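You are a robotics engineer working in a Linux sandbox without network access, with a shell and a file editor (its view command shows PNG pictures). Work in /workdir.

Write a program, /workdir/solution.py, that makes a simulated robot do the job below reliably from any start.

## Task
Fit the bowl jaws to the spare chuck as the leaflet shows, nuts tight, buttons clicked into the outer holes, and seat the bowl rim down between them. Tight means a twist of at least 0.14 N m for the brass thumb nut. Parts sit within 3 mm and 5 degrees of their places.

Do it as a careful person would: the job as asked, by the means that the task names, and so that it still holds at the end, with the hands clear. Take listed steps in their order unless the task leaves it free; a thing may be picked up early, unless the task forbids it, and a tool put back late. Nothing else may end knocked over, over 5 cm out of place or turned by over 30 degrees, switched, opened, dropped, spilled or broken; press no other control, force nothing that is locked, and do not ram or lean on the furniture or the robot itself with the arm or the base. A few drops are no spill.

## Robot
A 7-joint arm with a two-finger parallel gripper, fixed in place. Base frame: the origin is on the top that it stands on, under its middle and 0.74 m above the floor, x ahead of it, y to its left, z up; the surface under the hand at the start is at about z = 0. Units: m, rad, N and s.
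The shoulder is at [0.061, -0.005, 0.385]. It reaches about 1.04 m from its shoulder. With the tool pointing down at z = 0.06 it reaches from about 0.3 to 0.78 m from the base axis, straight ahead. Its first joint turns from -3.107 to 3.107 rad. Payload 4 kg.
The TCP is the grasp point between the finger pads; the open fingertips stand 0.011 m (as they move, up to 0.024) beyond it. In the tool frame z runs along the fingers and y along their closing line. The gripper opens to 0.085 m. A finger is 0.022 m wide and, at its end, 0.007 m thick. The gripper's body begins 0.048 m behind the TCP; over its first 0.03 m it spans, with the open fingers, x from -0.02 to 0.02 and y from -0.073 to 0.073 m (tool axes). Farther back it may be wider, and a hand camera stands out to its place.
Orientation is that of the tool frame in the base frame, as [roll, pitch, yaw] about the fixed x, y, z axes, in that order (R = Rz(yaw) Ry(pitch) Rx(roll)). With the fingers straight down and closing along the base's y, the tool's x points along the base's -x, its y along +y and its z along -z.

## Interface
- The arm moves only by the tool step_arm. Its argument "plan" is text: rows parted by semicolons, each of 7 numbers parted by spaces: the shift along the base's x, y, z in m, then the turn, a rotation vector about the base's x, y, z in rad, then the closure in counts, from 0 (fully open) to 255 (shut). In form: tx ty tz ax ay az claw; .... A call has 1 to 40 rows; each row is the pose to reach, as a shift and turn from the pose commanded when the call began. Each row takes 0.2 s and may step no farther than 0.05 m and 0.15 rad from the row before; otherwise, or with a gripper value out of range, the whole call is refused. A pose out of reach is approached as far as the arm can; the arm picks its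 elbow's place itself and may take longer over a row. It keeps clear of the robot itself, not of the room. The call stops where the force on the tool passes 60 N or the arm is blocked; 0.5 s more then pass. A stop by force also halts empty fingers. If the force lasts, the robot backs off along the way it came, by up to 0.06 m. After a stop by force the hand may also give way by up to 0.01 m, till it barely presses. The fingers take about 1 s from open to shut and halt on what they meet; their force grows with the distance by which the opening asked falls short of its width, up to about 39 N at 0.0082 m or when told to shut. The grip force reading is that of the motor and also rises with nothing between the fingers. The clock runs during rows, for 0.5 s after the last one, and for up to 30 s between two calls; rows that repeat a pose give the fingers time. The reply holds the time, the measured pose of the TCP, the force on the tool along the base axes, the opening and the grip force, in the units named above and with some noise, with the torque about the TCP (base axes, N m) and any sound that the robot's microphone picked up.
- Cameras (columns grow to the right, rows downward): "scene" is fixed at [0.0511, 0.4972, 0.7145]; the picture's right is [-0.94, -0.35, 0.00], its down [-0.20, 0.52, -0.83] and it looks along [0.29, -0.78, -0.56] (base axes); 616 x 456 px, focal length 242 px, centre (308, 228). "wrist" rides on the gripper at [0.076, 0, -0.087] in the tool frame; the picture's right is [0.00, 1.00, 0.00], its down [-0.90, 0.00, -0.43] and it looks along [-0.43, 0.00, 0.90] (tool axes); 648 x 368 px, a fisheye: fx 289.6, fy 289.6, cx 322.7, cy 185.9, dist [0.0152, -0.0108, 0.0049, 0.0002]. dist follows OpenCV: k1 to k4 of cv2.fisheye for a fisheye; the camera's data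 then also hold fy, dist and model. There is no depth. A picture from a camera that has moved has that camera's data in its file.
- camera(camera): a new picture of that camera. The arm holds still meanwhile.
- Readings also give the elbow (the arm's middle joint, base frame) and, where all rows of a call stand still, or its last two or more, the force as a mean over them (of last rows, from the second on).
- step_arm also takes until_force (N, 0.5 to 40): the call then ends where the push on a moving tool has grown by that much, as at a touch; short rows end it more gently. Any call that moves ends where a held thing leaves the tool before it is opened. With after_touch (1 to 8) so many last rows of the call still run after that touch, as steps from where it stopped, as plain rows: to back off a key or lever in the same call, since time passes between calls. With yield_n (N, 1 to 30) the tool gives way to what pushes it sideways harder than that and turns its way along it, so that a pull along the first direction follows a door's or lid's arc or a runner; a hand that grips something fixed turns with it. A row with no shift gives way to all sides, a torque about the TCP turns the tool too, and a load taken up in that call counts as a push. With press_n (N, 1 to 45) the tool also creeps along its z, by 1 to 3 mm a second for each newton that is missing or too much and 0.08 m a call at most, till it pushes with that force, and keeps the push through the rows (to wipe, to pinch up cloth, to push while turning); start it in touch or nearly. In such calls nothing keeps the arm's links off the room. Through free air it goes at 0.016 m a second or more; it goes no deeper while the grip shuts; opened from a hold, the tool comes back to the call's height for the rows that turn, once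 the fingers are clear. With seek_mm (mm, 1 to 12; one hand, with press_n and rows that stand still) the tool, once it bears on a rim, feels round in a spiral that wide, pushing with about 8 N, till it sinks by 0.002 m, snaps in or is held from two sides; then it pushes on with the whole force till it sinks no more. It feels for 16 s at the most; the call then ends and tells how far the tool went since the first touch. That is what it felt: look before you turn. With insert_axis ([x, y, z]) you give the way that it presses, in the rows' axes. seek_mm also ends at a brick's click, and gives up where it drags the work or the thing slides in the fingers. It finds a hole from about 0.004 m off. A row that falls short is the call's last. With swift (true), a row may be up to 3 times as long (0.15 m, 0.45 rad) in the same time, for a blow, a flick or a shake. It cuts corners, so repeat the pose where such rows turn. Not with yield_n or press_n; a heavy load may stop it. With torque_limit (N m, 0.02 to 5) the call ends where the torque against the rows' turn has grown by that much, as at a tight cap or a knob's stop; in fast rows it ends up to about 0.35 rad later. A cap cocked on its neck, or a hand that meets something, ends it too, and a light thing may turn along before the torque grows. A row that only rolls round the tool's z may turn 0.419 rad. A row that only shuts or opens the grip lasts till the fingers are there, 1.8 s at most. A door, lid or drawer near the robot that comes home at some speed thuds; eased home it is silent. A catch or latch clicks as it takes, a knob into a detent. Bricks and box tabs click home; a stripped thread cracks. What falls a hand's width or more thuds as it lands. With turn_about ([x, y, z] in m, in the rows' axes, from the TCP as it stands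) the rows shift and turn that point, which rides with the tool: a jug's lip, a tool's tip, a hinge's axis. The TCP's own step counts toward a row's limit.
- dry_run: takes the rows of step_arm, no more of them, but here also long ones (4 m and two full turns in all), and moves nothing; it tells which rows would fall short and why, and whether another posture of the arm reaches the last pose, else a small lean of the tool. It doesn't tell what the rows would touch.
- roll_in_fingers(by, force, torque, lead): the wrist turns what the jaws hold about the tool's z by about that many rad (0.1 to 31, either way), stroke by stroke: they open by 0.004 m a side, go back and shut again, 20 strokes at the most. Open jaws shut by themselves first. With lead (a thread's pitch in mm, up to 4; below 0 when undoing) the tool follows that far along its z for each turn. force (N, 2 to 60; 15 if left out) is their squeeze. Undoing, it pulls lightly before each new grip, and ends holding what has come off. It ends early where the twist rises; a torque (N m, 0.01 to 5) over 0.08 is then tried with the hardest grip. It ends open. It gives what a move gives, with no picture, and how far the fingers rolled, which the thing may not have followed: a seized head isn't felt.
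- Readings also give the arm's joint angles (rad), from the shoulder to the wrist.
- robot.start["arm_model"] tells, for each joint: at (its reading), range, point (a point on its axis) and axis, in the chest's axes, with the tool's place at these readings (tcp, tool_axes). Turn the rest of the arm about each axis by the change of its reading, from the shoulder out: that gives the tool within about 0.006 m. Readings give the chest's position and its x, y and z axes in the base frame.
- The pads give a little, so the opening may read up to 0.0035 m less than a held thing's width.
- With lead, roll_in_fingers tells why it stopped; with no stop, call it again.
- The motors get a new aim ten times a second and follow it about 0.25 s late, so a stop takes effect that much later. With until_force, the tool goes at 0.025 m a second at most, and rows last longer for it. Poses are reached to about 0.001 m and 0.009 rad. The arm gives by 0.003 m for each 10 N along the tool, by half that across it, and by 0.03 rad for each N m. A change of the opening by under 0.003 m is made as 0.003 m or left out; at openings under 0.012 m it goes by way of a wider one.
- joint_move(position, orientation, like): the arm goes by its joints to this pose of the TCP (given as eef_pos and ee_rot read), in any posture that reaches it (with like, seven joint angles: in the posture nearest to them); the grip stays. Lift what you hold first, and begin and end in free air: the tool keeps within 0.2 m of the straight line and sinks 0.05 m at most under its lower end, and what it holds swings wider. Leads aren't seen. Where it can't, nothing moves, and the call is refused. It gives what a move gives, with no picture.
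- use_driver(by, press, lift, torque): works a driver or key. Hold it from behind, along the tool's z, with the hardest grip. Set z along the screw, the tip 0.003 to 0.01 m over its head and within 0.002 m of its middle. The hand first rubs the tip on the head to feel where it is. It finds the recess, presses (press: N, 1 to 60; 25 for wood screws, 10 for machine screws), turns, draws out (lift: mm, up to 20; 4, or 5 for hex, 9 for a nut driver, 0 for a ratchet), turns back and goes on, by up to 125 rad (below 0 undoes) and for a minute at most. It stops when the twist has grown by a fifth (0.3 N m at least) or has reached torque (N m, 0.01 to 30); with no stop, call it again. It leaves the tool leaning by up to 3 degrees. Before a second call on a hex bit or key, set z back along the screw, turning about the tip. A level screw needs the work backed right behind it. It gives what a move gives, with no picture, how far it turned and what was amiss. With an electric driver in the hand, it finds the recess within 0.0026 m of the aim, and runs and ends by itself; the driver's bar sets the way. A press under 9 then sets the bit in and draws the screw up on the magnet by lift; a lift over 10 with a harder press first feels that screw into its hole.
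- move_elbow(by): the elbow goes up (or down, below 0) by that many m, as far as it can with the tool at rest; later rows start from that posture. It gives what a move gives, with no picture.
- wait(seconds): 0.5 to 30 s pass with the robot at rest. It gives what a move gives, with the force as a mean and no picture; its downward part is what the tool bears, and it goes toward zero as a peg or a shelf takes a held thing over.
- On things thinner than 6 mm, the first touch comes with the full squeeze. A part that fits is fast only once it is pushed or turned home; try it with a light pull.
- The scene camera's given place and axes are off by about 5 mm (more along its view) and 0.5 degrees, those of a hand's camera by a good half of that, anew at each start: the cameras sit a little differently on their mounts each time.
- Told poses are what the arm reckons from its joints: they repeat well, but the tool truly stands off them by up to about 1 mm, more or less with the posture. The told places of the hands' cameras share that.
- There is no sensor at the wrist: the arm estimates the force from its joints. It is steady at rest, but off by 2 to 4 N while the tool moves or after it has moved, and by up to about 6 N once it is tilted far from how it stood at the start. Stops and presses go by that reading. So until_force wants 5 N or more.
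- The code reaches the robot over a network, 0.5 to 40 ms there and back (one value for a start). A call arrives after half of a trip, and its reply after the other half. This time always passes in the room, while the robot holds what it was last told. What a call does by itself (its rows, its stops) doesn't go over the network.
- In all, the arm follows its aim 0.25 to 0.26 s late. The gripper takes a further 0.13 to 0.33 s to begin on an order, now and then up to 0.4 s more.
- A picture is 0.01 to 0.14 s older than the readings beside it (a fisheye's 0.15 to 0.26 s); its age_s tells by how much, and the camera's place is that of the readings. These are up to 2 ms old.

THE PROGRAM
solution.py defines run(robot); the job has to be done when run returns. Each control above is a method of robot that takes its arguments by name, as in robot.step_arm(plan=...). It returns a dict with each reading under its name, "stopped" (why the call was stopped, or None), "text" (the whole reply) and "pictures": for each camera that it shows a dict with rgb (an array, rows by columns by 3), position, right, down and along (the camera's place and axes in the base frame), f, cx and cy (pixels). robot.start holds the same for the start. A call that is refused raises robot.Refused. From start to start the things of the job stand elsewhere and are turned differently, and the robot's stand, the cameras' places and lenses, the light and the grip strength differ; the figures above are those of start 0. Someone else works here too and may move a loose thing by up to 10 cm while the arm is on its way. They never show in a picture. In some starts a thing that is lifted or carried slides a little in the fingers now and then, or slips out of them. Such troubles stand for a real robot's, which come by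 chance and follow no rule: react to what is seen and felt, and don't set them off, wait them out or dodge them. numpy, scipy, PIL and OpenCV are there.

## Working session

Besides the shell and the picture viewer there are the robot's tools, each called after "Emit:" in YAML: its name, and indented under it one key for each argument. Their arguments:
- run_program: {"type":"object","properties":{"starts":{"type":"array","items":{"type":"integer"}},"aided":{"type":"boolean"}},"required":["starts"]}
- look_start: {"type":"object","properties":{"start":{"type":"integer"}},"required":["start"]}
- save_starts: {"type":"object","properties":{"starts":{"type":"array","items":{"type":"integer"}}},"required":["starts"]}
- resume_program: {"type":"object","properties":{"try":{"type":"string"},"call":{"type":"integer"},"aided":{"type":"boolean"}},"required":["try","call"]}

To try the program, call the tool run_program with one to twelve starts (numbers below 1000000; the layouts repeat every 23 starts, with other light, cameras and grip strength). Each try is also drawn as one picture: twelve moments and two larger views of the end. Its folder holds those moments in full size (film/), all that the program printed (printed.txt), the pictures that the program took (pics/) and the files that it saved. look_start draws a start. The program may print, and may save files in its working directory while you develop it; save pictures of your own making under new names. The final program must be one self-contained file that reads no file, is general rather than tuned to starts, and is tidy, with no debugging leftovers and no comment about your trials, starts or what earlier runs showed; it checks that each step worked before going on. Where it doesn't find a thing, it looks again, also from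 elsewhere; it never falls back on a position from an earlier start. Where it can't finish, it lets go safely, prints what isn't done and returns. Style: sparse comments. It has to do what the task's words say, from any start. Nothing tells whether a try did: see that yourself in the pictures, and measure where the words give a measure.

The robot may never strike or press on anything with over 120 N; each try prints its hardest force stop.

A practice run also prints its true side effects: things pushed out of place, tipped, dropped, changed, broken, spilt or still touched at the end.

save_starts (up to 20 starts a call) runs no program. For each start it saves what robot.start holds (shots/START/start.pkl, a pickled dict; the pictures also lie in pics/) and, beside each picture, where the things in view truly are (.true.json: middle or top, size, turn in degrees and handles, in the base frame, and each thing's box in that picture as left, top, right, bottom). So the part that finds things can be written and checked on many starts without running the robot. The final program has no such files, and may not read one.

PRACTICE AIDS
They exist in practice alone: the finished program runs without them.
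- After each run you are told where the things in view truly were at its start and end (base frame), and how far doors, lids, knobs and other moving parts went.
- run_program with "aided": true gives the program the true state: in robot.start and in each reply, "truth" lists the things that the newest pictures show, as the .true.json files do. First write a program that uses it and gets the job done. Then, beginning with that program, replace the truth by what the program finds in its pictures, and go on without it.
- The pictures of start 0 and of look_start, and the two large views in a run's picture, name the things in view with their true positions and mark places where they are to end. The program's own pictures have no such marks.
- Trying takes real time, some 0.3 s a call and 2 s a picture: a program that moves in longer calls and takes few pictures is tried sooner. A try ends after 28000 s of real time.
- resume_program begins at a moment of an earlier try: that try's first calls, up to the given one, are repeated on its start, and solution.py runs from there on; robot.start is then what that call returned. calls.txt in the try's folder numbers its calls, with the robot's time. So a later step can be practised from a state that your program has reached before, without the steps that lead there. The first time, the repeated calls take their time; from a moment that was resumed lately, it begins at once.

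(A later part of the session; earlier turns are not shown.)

```bash
cd /workdir/dev; ls; wc -l src/*.py; cat build.sh; cat src/a_geom.py src/b_arm.py
```

```text
G0.pkl
arm0.py
ba.py
base.py
build.sh
devwrap.py
ex1.py
ex10.py
ex2.py
ex3.py
ex4.py
ex5.py
ex6.py
ex7.py
ex8.py
ex9.py
exlib.py
expick.py
lg.sh
lib.py
n1.py
n10.py
n11.py
n12.py
n2.py
n3.py
n4.py
n5.py
n6.py
n7.py
n8.py
n9.py
notes.sh
plates.pkl
q.py
rooms.pkl
s1.py
s2.py
s3.py
src
survey.py
tools.py
  126 src/a_geom.py
  149 src/b_arm.py
  215 src/c_view.py
  126 src/d_shapes.py
  154 src/e_find.py
   96 src/f_room.py
  163 src/g_plan.py
  423 src/h_job.py
 1452 total
#!/bin/bash
# build.sh [experiment.py] : dev build with the spy wrapper; build.sh final : the clean program
cd /workdir/dev
if [ "$1" = final ]; then cat src/*.py > ../solution.py; else cat src/*.py $@ devwrap.py > ../solution.py; fi
cat src/*.py > lib.py
python3 -m py_compile ../solution.py
"""Fits four jaw plates, four thumb nuts, eight buttons and a bowl to the spare chuck."""
import copy
import functools
import itertools
import math

import cv2
import numpy as np
from scipy.ndimage import gaussian_filter1d
from scipy.spatial import ConvexHull
from scipy.spatial.transform import Rotation

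X, Y, Z = np.eye(3)
MM = 0.001
DEG = math.pi / 180

# The parts, in metres. A plate's origin is the chuck's axis in its top face, y along its slide.
BOARD_Z = 0.018
FACE_Z, SLIDE_Z, STUD_Z = 0.0723, 0.080, 0.102
STUD_R, PIN_R, INNER_R, OUTER_R = 0.033, 0.050, 0.052, 0.065
PLATE_T, PLATE_IN, PLATE_OUT, HOLE_R = 0.010, 0.0182, 0.0767, 0.0036
PLATE_MID = np.array([0, (PLATE_IN + PLATE_OUT) / 2, 0])
DECK_Z = SLIDE_Z + PLATE_T
NUT_R, NUT_H, HEAD_H, BORE_R = 0.010, 0.014, 0.0105, 0.0038
BUTTON_R, BUTTON_H, STEM, CROWN_R, CROWN_H = 0.008, 0.016, 0.009, 0.00605, 0.004
BOWL_R, BOWL_H, FOOT_R, FOOT_H = 0.0558, 0.056, 0.0216, 0.010
JAW_BOARD, BUTTON_BOARD = (0.135, 0.130), (0.105, 0.130)

FULL_GAP = 0.085


class Failed(Exception):
    """The job cannot go on."""


class Setback(Exception):
    """A step went wrong and may be tried again."""


def unit(v):
    v = np.asarray(v, float)
    return v / np.maximum(np.linalg.norm(v, axis=-1, keepdims=True), 1e-12)


def norm(v):
    return float(np.linalg.norm(v))


def cross(a, b):
    a, b = np.asarray(a, float), np.asarray(b, float)
    return a[..., [1, 2, 0]] * b[..., [2, 0, 1]] - a[..., [2, 0, 1]] * b[..., [1, 2, 0]]


def turn(v):
    return cv2.Rodrigues(np.array(v, float))[0]


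def turn_of(R):
    return Rotation.from_matrix(R).as_rotvec()


def squared(M):
    u, _, vt = np.linalg.svd(M)
    return u @ vt


def yawed(a):
    return turn(a * Z)


def heading(v):
    return math.atan2(v[1], v[0])


def toward(a):
    return np.array([math.cos(a), math.sin(a), 0.0])


def wrap(a, period=2 * math.pi):
    return (a + period / 2) % period - period / 2


def at_height(p, z):
    return np.array([p[0], p[1], z])


def apart(p, q):
    return math.hypot(p[0] - q[0], p[1] - q[1])


def hand_axes(side, lean=0.0):
    """Tool axes with the camera on the heading `side` and the fingers swung that way by `lean`."""
    return yawed(side) @ turn(-lean * Y) @ np.diag([1.0, -1.0, -1.0])


def tip_length(gap):
    """How far the fingertips stand beyond the TCP at this opening."""
    return math.sqrt(0.0575 ** 2 - (gap / 2 - 0.0055) ** 2) - 0.033


class Pose:
    def __init__(self, p, R=None):
        self.p = np.array(p, float)
        self.R = np.eye(3) if R is None else np.array(R, float)

    def __call__(self, points):
        return np.asarray(points, float) @ self.R.T + self.p

    def __matmul__(self, other):
        return Pose(self(other.p), self.R @ other.R)

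    def inv(self):
        return Pose(-self.R.T @ self.p, self.R.T)

    def shifted(self, d):
        return Pose(self.p + d, self.R)

    def blend(self, other, s):
        return Pose(self.p + s * (other.p - self.p), turn(s * turn_of(other.R @ self.R.T)) @ self.R)

    @property
    def tilt(self):
        return math.acos(min(1.0, abs(self.R[2, 2])))


NOMINAL_MOUNT = Pose([0.0762, 0, -0.087], squared(np.array([[0, 1, 0], [-0.9026, 0, -0.4304], [-0.4304, 0, 0.9026]]).T))


class Kinematics:
    def __init__(self, start):
        model = start['arm_model']
        chest = Pose(start['chest position'], np.array(start['chest axes']).T)
        self.rest = np.array(model['at'])
        self.low, self.high = np.array(model['range']).T
        self.points = chest(model['point'])
        self.axes = unit(model['axis']) @ chest.R.T
        self.tool = chest @ Pose(model['tcp'], squared(np.array(model['tool_axes']).T))
        self.shoulder = at_height(self.points[0], self.points[1][2])
        self.upper = norm(self.points[3] - self.points[1])
        self.fore = norm(self.points[5] - self.points[3])
        self.hand = norm(self.tool.p - self.points[5])

    def forward(self, q):
        R, t = np.eye(3), np.zeros(3)
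        points, axes = [], []
        for point, axis, angle in zip(self.points, self.axes, q - self.rest):
            points.append(R @ point + t)
            axes.append(R @ axis)
            R = R @ turn(axis * angle)
            t = points[-1] - R @ point
        return Pose(t, R) @ self.tool, np.array(points), np.array(axes)

    def azimuth(self, p):
        return heading(p - self.shoulder)

    def span(self, pose):
        return norm(pose.p - pose.R[:, 2] * self.hand - self.shoulder)

    def in_span(self, pose):
        return 0.256 < self.span(pose) < self.upper + self.fore - 0.008

    def solve(self, pose, q):
        """Joint angles for this pose near q, with the third joint kept."""
        q, free = q.copy(), [0, 1, 3, 4, 5, 6]
        for _ in range(25):
            now, points, axes = self.forward(q)
            miss = np.r_[pose.p - now.p, 0.3 * turn_of(pose.R @ now.R.T)]
            if norm(miss) < 3e-4:
                q[6] = wrap(q[6])
                return q
            J = np.c_[cross(axes, now.p - points), 0.3 * axes].T[:, free]
            step = np.linalg.solve(J.T @ J + 1e-5 * np.eye(6), J.T @ miss)
            q[free] += step * min(1.0, 0.5 / np.abs(step).max())
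        return None

    def posture(self, pose):
        """An elbow-up posture with room in every joint, or None."""
        if not self.in_span(pose):
            return None
        wrist = pose.p - pose.R[:, 2] * self.hand - self.shoulder
        a, b, d = self.upper, self.fore, norm(wrist)
        bend = math.pi - math.acos((a * a + b * b - d * d) / (2 * a * b))
        lift = math.acos(wrist[2] / d) - math.acos((a * a + d * d - b * b) / (2 * a * d))
        swing = heading(wrist)
        pitch = math.pi - math.asin(np.clip(pose.R[:, 2] @ toward(swing), -1, 1))
        seed = np.array([swing, lift, 0, bend, 0, pitch - lift - bend, wrap(heading(pose.R[:, 0]) - swing)])
        for swivel in (0, 0.3, -0.3, 0.6, -0.6):
            seed[2] = swivel
            q = self.solve(pose, seed)
            room = np.array([0.1, 0.1, 0.1, 0.02, 0.1, 0.05, 0.12])
            if q is not None and np.all(q > self.low + room) and np.all(q < self.high - room):
                return q
        return None


class Arm:
    """Moves the robot, and keeps its readings and the pose that it was last sent to."""

    def __init__(self, robot):
        self.robot = robot
        self.kin = Kinematics(robot.start)
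        self.mount = NOMINAL_MOUNT
        self.claw = 0
        self.read(robot.start)

    def read(self, reply, aim=None):
        self.reply = reply
        self.pose = Pose(reply['eef_pos'], Rotation.from_euler('xyz', reply['ee_rot']).as_matrix())
        self.q = np.array(reply['joint angles'], float)
        self.gap = reply['finger_gap']
        self.force = np.array(reply['contact_force'], float)
        self.stopped = reply['stopped']
        self.text = reply['text']
        self.aim = aim if aim is not None and not self.stopped else self.pose
        if norm(self.aim.p - self.pose.p) > 2 * MM + 0.8 * MM * norm(self.force):
            self.aim = self.pose

    def send(self, poses, **options):
        rows = (np.r_[p.p - self.aim.p, turn_of(p.R @ self.aim.R.T)] for p in poses)
        plan = '; '.join(' '.join('%.5f' % v for v in row) + ' %d' % self.claw for row in rows)
        self.read(self.robot.step_arm(plan=plan, **options), None if 'press_n' in options else poses[-1])

    def path(self, goals, step):
        poses, last = [], self.aim
        for goal in goals:
            n = max(1, math.ceil(max(norm(goal.p - last.p) / step, norm(turn_of(goal.R @ last.R.T)) / 0.12)))
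            poses += [last.blend(goal, (i + 1) / n) for i in range(n)]
            last = goal
        return poses

    def move(self, *goals, step=0.03, rest=1, **options):
        """Straight lines through the goals. Tells whether the arm got there unstopped."""
        poses = self.path(goals, step) + [goals[-1]] * rest
        for i in range(0, len(poses), 40):
            self.send(poses[i:i + 40], **options)
            if self.stopped:
                return False
        return True

    def shift(self, d, **options):
        return self.move(self.aim.shifted(d), **options)

    def settle(self, goal):
        """Makes up for a miss that is larger than the joints' smallest steps."""
        for _ in range(2):
            miss = goal.p - self.pose.p
            if norm(miss) > 0.75 * MM and not self.stopped:
                self.shift(0.7 * miss)

    def swing(self, goal):
        """A move by the joints, which also sets the elbow upright."""
        q = self.kin.posture(goal)
        if q is None:
            raise Failed('a pose is out of reach')
        rpy = Rotation.from_matrix(goal.R).as_euler('xyz')
        try:
            self.read(self.robot.joint_move(position=goal.p.tolist(), orientation=rpy.tolist(), like=q.tolist()), goal)
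        except self.robot.Refused as why:
            raise Failed('a move was refused: %s' % why)

    def grip(self, gap):
        self.claw = int(np.clip(round(255 * (1 - gap / FULL_GAP)), 0, 255))
        self.send([self.aim] * 3)

    def roll(self, by, torque):
        """Screws what is between the fingers down; they end open."""
        self.read(self.robot.roll_in_fingers(by=by, lead=1.0, torque=torque))
        self.claw = round(255 * (1 - self.gap / FULL_GAP))

    def pause(self, seconds=0.5):
        self.read(self.robot.wait(seconds=seconds), self.aim)

    def look(self):
        picture = self.robot.camera(camera='wrist')['pictures']['wrist']
        return View(picture, self.pose, self.mount, self.gap)
```

```bash
cd /workdir/dev; cat src/c_view.py src/d_shapes.py
```

```text
LIGHTER, DARKER = 1, -1


class View:
    """A wrist picture, placed by the tool's pose and the camera's true mount."""

    def __init__(self, picture, tool, mount, gap):
        self.rgb = np.ascontiguousarray(picture['rgb'][..., :3], np.uint8)
        self.light = ((self.rgb / 255.0) ** 2.2).astype(np.float32)
        self.f = picture['f']
        self.centre = np.array([picture['cx'], picture['cy']])
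        self.k = picture['dist']
        self.size = np.array(self.rgb.shape[1::-1])
        self.tool, self.eye, self.gap = tool, tool @ mount, gap
        self.clear = self.unhidden()

    def unhidden(self):
        """The pixels that show the room: neither the fingers nor the lens's rim."""
        hidden = np.zeros(self.rgb.shape[:2], np.uint8)
        h, t = self.gap / 2, tip_length(self.gap)
        pad = [(h, t), (h + 0.008, t), (h + 0.014, t - 0.02), (h + 0.014, t - 0.04), (h, t - 0.04)]
        links = [(h + 0.004, t - 0.04), (h + 0.03, t - 0.037), (max(h + 0.036, 0.055), t - 0.06),
                 (0.07, -0.085), (0.004, -0.085), (0.004, -0.07)]
        for side in (-1, 1):
            for width, outline in ((0.0115, pad), (0.02, links)):
                corners = [[x, side * y, z] for x in (-width, 0, width) for y, z in outline]
                cv2.fillConvexPoly(hidden, cv2.convexHull(self.project(self.tool(corners)).round().astype(np.int32)), 1)
        hidden = cv2.dilate(hidden, np.ones((5, 5), np.uint8))
        v, u = np.indices(hidden.shape)
        clear = (hidden == 0) & (np.hypot(u - self.centre[0], v - self.centre[1]) < 1.08 * self.f)
        clear[:3] = clear[-22:] = clear[:, :3] = clear[:, -3:] = False
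        return clear

    def blank(self, corners):
        """Leaves out what lies within the outline of these corners."""
        corners = np.vstack([np.linspace(a, b, 8) for a, b in itertools.combinations(corners, 2)])
        corners = corners[unit(corners - self.eye.p) @ self.eye.R[:, 2] > 0.1]
        if len(corners) > 2:
            mask = np.zeros(self.clear.shape, np.uint8)
            cv2.fillConvexPoly(mask, cv2.convexHull(self.project(corners).round().astype(np.int32)), 1)
            self.clear &= mask == 0

    def stretch(self, angle):
        a = angle * angle
        return 1 + a * (self.k[0] + a * (self.k[1] + a * (self.k[2] + a * self.k[3])))

    def project(self, points):
        q = (np.asarray(points, float) - self.eye.p) @ self.eye.R
        r = np.maximum(np.hypot(q[..., 0], q[..., 1]), 1e-12)
        angle = np.minimum(np.arctan2(r, q[..., 2]), 1.6)
        return self.centre + q[..., :2] * (self.f * angle * self.stretch(angle) / r)[..., None]

    def rays(self, uv):
        xy = (np.asarray(uv, float) - self.centre) / self.f
        r = np.maximum(np.linalg.norm(xy, axis=-1, keepdims=True), 1e-12)
        angle = r
        for _ in range(5):
            angle = r / self.stretch(angle)
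        return np.concatenate([xy * np.sin(angle) / r, np.cos(angle)], -1) @ self.eye.R.T

    def on_level(self, uv, z):
        d = self.rays(uv)
        return self.eye.p + d * ((z - self.eye.p[2]) / np.minimum(d[..., 2:], -1e-3))

    def sees(self, uv):
        at = np.clip(np.round(uv).astype(int), 0, self.size - 1)
        return self.clear[at[..., 1], at[..., 0]]

    def sample(self, image, uv):
        uv = uv.astype(np.float32)
        return cv2.remap(image, uv[..., 0], uv[..., 1], cv2.INTER_LINEAR, borderMode=cv2.BORDER_REPLICATE)

    def edges(self, points, outward, along, polarity, reach):
        """The picture's edge next to each model point: its place, normal and strength.

        Polarity tells how the outside differs: LIGHTER, DARKER or, if 0, in any way."""
        uv = self.project(points)
        tangent = unit(self.project(points + 1e-4 * along) - uv)
        normal = tangent[:, ::-1] * [-1, 1]
        normal *= np.where(np.sum((self.project(points + 1e-4 * outward) - uv) * normal, 1) < 0, -1, 1)[:, None]
        s = np.arange(-reach - 3, reach + 3.01, 0.25)
        across = uv[:, None] + normal[:, None] * s[:, None]
        profile = sum(self.sample(self.light, across + k * tangent[:, None]) for k in (-0.8, 0, 0.8)) / 3
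        slope = gaussian_filter1d(profile, 2.5, axis=1, order=1, mode='nearest') * 4
        level = gaussian_filter1d(profile.mean(2), 8, axis=1, mode='nearest')
        change = np.where(polarity[:, None] == 0, np.linalg.norm(slope, axis=2) / 1.7, polarity[:, None] * slope.mean(2))
        strength = change / np.sqrt(level + 0.01) * 115
        peak = (change >= np.roll(change, 1, 1)) & (change > np.roll(change, -1, 1)) & (np.abs(s) <= reach)
        score = np.where(peak, strength * np.exp(-0.5 * (s / reach) ** 2), 0)
        row, i = np.arange(len(uv)), np.clip(score.argmax(1), 1, len(s) - 2)
        a, b, c = change[row, i - 1], change[row, i], change[row, i + 1]
        offset = s[i] + 0.25 * np.clip(0.5 * (a - c) / np.minimum(a - 2 * b + c, -1e-9), -1, 1)
        weight = np.where(score[row, i] > 2.0, np.minimum(strength[row, i] / 12, 1), 0)
        return offset, normal, weight, self.sees(uv) & self.sees(uv + normal * offset[:, None])


class Plan:
    """Views redrawn as seen from straight above, true to scale at one height."""

    def __init__(self, views, centre, half, cell, z):
        self.cell, n = cell, int(2 * half / cell)
        self.corner = at_height(centre, z) - [half, half, 0]
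        self.places = self.corner + np.dstack([*np.indices((n, n))[::-1], np.zeros((n, n))]) * cell
        total, count = np.zeros((n, n, 3), np.float32), np.zeros((n, n), np.float32)
        for view in views:
            uv = view.project(self.places)
            seen = view.sees(uv)
            total += np.log(view.sample(view.light, uv) + 0.004) * seen[..., None]
            count += seen
        self.seen = count > 0
        log = total / np.maximum(count, 1)[..., None]
        self.shade, self.red, self.yellow = log.mean(2), log[..., 0] - log[..., 1], log[..., 1] - log[..., 2]

    def peaks(self, score, floor, spacing, most):
        """The cells of the best local maxima."""
        k = 2 * int(spacing / self.cell) + 1
        j, i = np.nonzero((score >= cv2.dilate(score, np.ones((k, k), np.uint8))) & (score > floor))
        return [(j[n], i[n]) for n in np.argsort(-score[j, i])[:most]]

    def mean(self, image, region):
        """The image's mean over the seen part of a sliding region, and the share seen."""
        kernel = (region / region.sum()).astype(np.float32)
        share = cv2.filter2D(self.seen.astype(np.float32), -1, kernel, borderType=cv2.BORDER_CONSTANT)
        total = cv2.filter2D((image * self.seen).astype(np.float32), -1, kernel, borderType=cv2.BORDER_CONSTANT)
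        return total / np.maximum(share, 0.02), share

    def search(self, image, regions, half, angles, grain, floor, most, share=0.75):
        """Poses at which the image is higher in the first of two regions than in the second."""
        g = np.arange(-int(half / self.cell), int(half / self.cell) + 1) * self.cell
        x, y = np.meshgrid(g, g)
        best, best_angle = np.zeros_like(self.shade), np.zeros_like(self.shade)
        for a in angles:
            pair = regions(x * math.cos(a) + y * math.sin(a), y * math.cos(a) - x * math.sin(a))
            (high, seen), (low, seen_too) = (self.mean(image, region) for region in pair)
            scatter = sum(self.mean(image ** 2, region)[0] for region in pair) - high ** 2 - low ** 2
            score = (high - low) / np.sqrt(np.abs(scatter) + grain ** 2) * (seen > share) * (seen_too > share / 2)
            best_angle[score > best] = a
            best = np.maximum(best, score)
        return [Pose(self.places[c], yawed(best_angle[c])) for c in self.peaks(best, floor, 0.6 * half, most)]


def ring(centre, radius, n, polarity, arc=(0, 2 * math.pi)):
    """Model points of a level circle: place, outward normal, tangent and polarity in each row."""
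    a = arc[0] + (np.arange(n) + 0.5) / n * (arc[1] - arc[0])
    out = np.stack([np.cos(a), np.sin(a), 0 * a], 1)
    return np.c_[centre + radius * out, out, cross(Z, out), np.full(n, polarity)]


def stroke(a, b, n, polarity, outward=None):
    """Model points of a straight edge; by default its outside is on the right."""
    a, b = np.array(a, float), np.array(b, float)
    along = unit(b - a)
    outward = cross(along, Z) if outward is None else outward
    places = a + 1.5 * MM * along + np.linspace(0, 1, n)[:, None] * (b - a - 3 * MM * along)
    return np.c_[places, np.tile(np.r_[outward, along, polarity], (n, 1))]


def facing(rows, eye):
    return np.sum((eye - rows[:, :3]) * rows[:, 3:6], 1) > 0


def outline(rows, eye, height):
    """The silhouette of a prism whose top edge is given."""
    rows = rows.copy()
    rows[facing(rows, eye), 2] -= height
    return rows


class Fit:
    """Lays a shape's edges onto one or more views.

    `loose` gives the spread allowed to the shape's shift and turn in the frame `axes` (0 holds it).
    With `mount` the camera's place on the hand is fitted too."""

    def __init__(self, views, shape, pose, loose, reaches=(6, 4, 2.5, 1.5, 1.5), axes=None, mount=None, hide=None):
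        self.pose, self.mount = pose, mount
        axes = np.eye(3) if axes is None else axes
        spread = np.r_[loose, [0.006] * 3 + [0.008] * 3 if mount else [0] * 6]
        free = spread > 0
        total = np.zeros(free.sum())
        for reach in reaches:
            found = [self.observe(view, shape, reach, axes, hide) for view in views]
            J, offset, weight = (np.concatenate(x) for x in zip(*found))
            J, prior = J[:, free], (0.5 / spread[free]) ** 2
            step = np.zeros(free.sum())
            for scale in reach * np.array([1, 0.7, 0.5, 0.35, 0.25, 0.25, 0.25]):
                w = weight / (1 + ((J @ step - offset) / max(scale, 0.35)) ** 2) ** 2
                step = np.linalg.solve(J.T @ (J * w[:, None]) + np.diag(prior), J.T @ (w * offset) - prior * total)
            total += step
            full = np.zeros(12)
            full[free] = step
            self.pose = Pose(self.pose.p + axes @ full[:3], turn(axes @ full[3:6]) @ self.pose.R)
            if mount:
                self.mount = self.mount @ Pose(full[6:9], turn(full[9:]))
                for view in views:
                    view.eye = view.tool @ self.mount
        self.count = len(offset)
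        self.match = float(np.sum((np.abs(J @ step - offset) < 0.7) & (weight > 0))) / max(self.count, 1)

    def observe(self, view, shape, reach, axes, hide):
        rows = shape(self.pose.inv()(view.eye.p))
        points, R = self.pose(rows[:, :3]), self.pose.R
        offset, normal, weight, seen = view.edges(points, rows[:, 3:6] @ R.T, rows[:, 6:9] @ R.T, rows[:, 9], reach)
        if hide:
            seen &= ~hide(view, points)
        uv = view.project(points)
        slope = np.stack([np.sum((view.project(points + 1e-5 * e) - uv) * normal, 1) / 1e-5 for e in np.eye(3)], 1)
        J = np.c_[slope @ axes, cross(points - self.pose.p, slope) @ axes,
                  -slope @ view.eye.R, -cross(points - view.eye.p, slope) @ view.eye.R]
        return J[seen], offset[seen], weight[seen]

    def holds(self, match, count):
        return self.match >= match and self.count >= count


HOLES = np.array([STUD_R * Y, PIN_R * Y] + [r * toward(math.pi / 2 + s * math.pi / 8)
                                            for r in (INNER_R, OUTER_R) for s in (-1, 1)])
PLATE_CORNERS = np.array([[-0.0533, 0.0552, 0], [-0.0163, PLATE_IN, 0], [0.0163, PLATE_IN, 0], [0.0533, 0.0552, 0]])
PLATE_EDGE = np.vstack([stroke(a, b, n, 0) for a, b, n in zip(PLATE_CORNERS, PLATE_CORNERS[1:], (24, 16, 24))]
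                       + [ring(0, PLATE_OUT, 50, 0, (48 * DEG, 132 * DEG))])
PLATE_HOLES = np.vstack([ring(hole, HOLE_R, 20, LIGHTER) for hole in HOLES])
SLIDE_CORNERS = np.array([[-0.011, 0.018, SLIDE_Z], [0.011, 0.018, SLIDE_Z], [0.011, 0.058, SLIDE_Z],
                          [-0.011, 0.058, SLIDE_Z]])
SLIDE_EDGES = [np.vstack([stroke(c[i], c[(i + 1) % 4], (12, 24)[i % 2], LIGHTER) for i in range(4)])
               for c in (SLIDE_CORNERS @ yawed(k * math.pi / 2).T for k in range(4))]
BOWL_PROFILE = np.array([(BOWL_R, -BOWL_H), (BOWL_R, -0.050), (0.0542, -0.042), (0.0511, -0.033), (0.0449, -0.024),
                         (0.0365, -0.016), (FOOT_R, -FOOT_H)])
# The leaflet's origin is the middle of its lower edge; y points to its back.
SHEET = np.array([[-0.21, 0, 0.006], [0.21, 0, 0.006], [0.21, 0.149, 0.265], [-0.21, 0.149, 0.265]])


def polygon(corners, n, polarity):
    return np.vstack([stroke(a, b, n, polarity) for a, b in zip(corners, np.roll(corners, -1, 0))])


def rectangle(half, z):
    return np.array([[-1, -1, 0], [1, -1, 0], [1, 1, 0], [-1, 1, 0]]) * [*half, 0] + z * Z


def board_shape(half):
    edges = polygon(rectangle(half, BOARD_Z), 30, DARKER)
    return lambda eye: edges


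def leaflet_shape(eye):
    return np.vstack([stroke(SHEET[i], SHEET[(i + 1) % 4], 30, DARKER) for i in (3, 0, 1)])


def plate_shape(eye):
    return np.vstack([PLATE_HOLES, PLATE_EDGE[~facing(PLATE_EDGE, eye)]])


def deck_shape(eye):
    """What stays to be seen of a plate on the chuck."""
    return np.vstack([PLATE_HOLES[40:], PLATE_EDGE[64:][~facing(PLATE_EDGE[64:], eye)]])


def chuck_shape(eye, slides=range(4)):
    parts = [outline(SLIDE_EDGES[k], eye, SLIDE_Z - FACE_Z) for k in slides]
    return np.vstack([ring(FACE_Z * Z, 0.0119, 40, LIGHTER)] + parts)


def turned_outline(profile, eye, n):
    """The silhouette of a convex turned body with these (radius, height) rings."""
    points = np.vstack([ring(z * Z, r, 48, 0)[:, :3] for r, z in profile])
    ahead = unit(points.mean(0) - eye)
    u = unit(cross(ahead, X + 0.3 * Y))
    flat = (points - eye) @ np.c_[u, cross(ahead, u)] / ((points - eye) @ ahead)[:, None]
    hull = cv2.convexHull(flat.astype(np.float32), returnPoints=False)[:, 0]
    hull = np.r_[hull, hull[0]]
    run = np.r_[0, np.cumsum(np.linalg.norm(np.diff(flat[hull], axis=0), axis=1))]
    at = np.arange(n) / n * run[-1]
    places = np.stack([np.interp(at, run, points[hull, k]) for k in range(3)], 1)
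    along = unit(np.roll(places, -1, 0) - np.roll(places, 1, 0))
    outward = unit(cross(along, places - eye))
    outward *= np.sign(np.sum(outward * (places - points.mean(0)), 1))[:, None]
    return np.c_[places, outward, along, np.zeros(n)]


def near_half(rows, eye):
    return rows[facing(rows, eye)]


def nut_shape(eye):
    head = turned_outline([(NUT_R, 0), (NUT_R, -HEAD_H)], eye, 44)
    return np.vstack([ring(0, BORE_R, 28, LIGHTER), near_half(ring(0, NUT_R, 24, DARKER), eye), head])


def button_shape(eye):
    profile = [(CROWN_R, 0), (BUTTON_R, -CROWN_H), (BUTTON_R, -BUTTON_H)]
    return np.vstack([near_half(ring(0, CROWN_R, 30, 0), eye), turned_outline(profile, eye, 60)])


def bowl_shape(eye):
    return np.vstack([ring(0, FOOT_R, 40, 0), turned_outline(BOWL_PROFILE, eye, 90)])


def turned_hull(profile, n=8):
    return np.vstack([ring(z * Z, r / math.cos(math.pi / n), n, 0)[:, :3] for r, z in profile])


class Kind:
    """A kind of part. Its origin lies in its top; `holds` are (middle, turn, width) of the ways to pinch it."""

    def __init__(self, name, count, shape, hull, height, holds, depths, play):
        self.name, self.count, self.shape, self.hull, self.height = name, count, shape, hull, height
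        self.holds, self.depths, self.play = holds, np.array(depths) * MM, play
        self.middle = holds[0][0]
        self.radius = max(apart(p, self.middle) for p in hull)


def round_holds(radius):
    return [(np.zeros(3), a * DEG, 2 * radius) for a in range(0, 360, 15)]


PLATE_RIM = np.vstack([PLATE_CORNERS, PLATE_EDGE[[12, 52, 68, 78, 89, 99, 109], :3], PLATE_MID])
PLATE_HOLDS = [(PLATE_MID, 0, PLATE_OUT - PLATE_IN)] + [
    (yawed(s * math.pi / 4) @ [s * 0.0385, 0.0365, 0], s * math.pi / 4, 0.0703) for s in (-1, 1)]
PLATE = Kind('jaw plate', 4, plate_shape, np.vstack([PLATE_RIM, PLATE_RIM - PLATE_T * Z]), PLATE_T,
             [(p, a + flip, w) for p, a, w in PLATE_HOLDS for flip in (0, math.pi)], (8.5, 7, 5.5, 4.5), 0.010)
NUT = Kind('thumb nut', 4, nut_shape, turned_hull([(NUT_R, 0), (NUT_R, -NUT_H)]), NUT_H,
           round_holds(0.0104), (11, 9, 6), 0.011)
BUTTON = Kind('button', 8, button_shape, turned_hull([(BUTTON_R, 0), (BUTTON_R, -BUTTON_H), (0.003, -BUTTON_H - STEM)]),
              BUTTON_H, round_holds(BUTTON_R), (12.5, 10), 0.012)
BOWL = Kind('bowl', 1, bowl_shape, turned_hull([*BOWL_PROFILE[::2], (FOOT_R, 0)], 12), BOWL_H,
            round_holds(FOOT_R), (9, 7), 0.016)
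KINDS = (PLATE, NUT, BUTTON, BOWL)


class Part:
    def __init__(self, kind, pose):
        self.kind, self.pose = kind, pose
        self.middle = pose(kind.middle)
        self.solid = solid(pose(kind.hull))


def solid(points):
    """The planes that bound these points."""
    return np.unique(ConvexHull(points).equations.round(6), axis=0)
```

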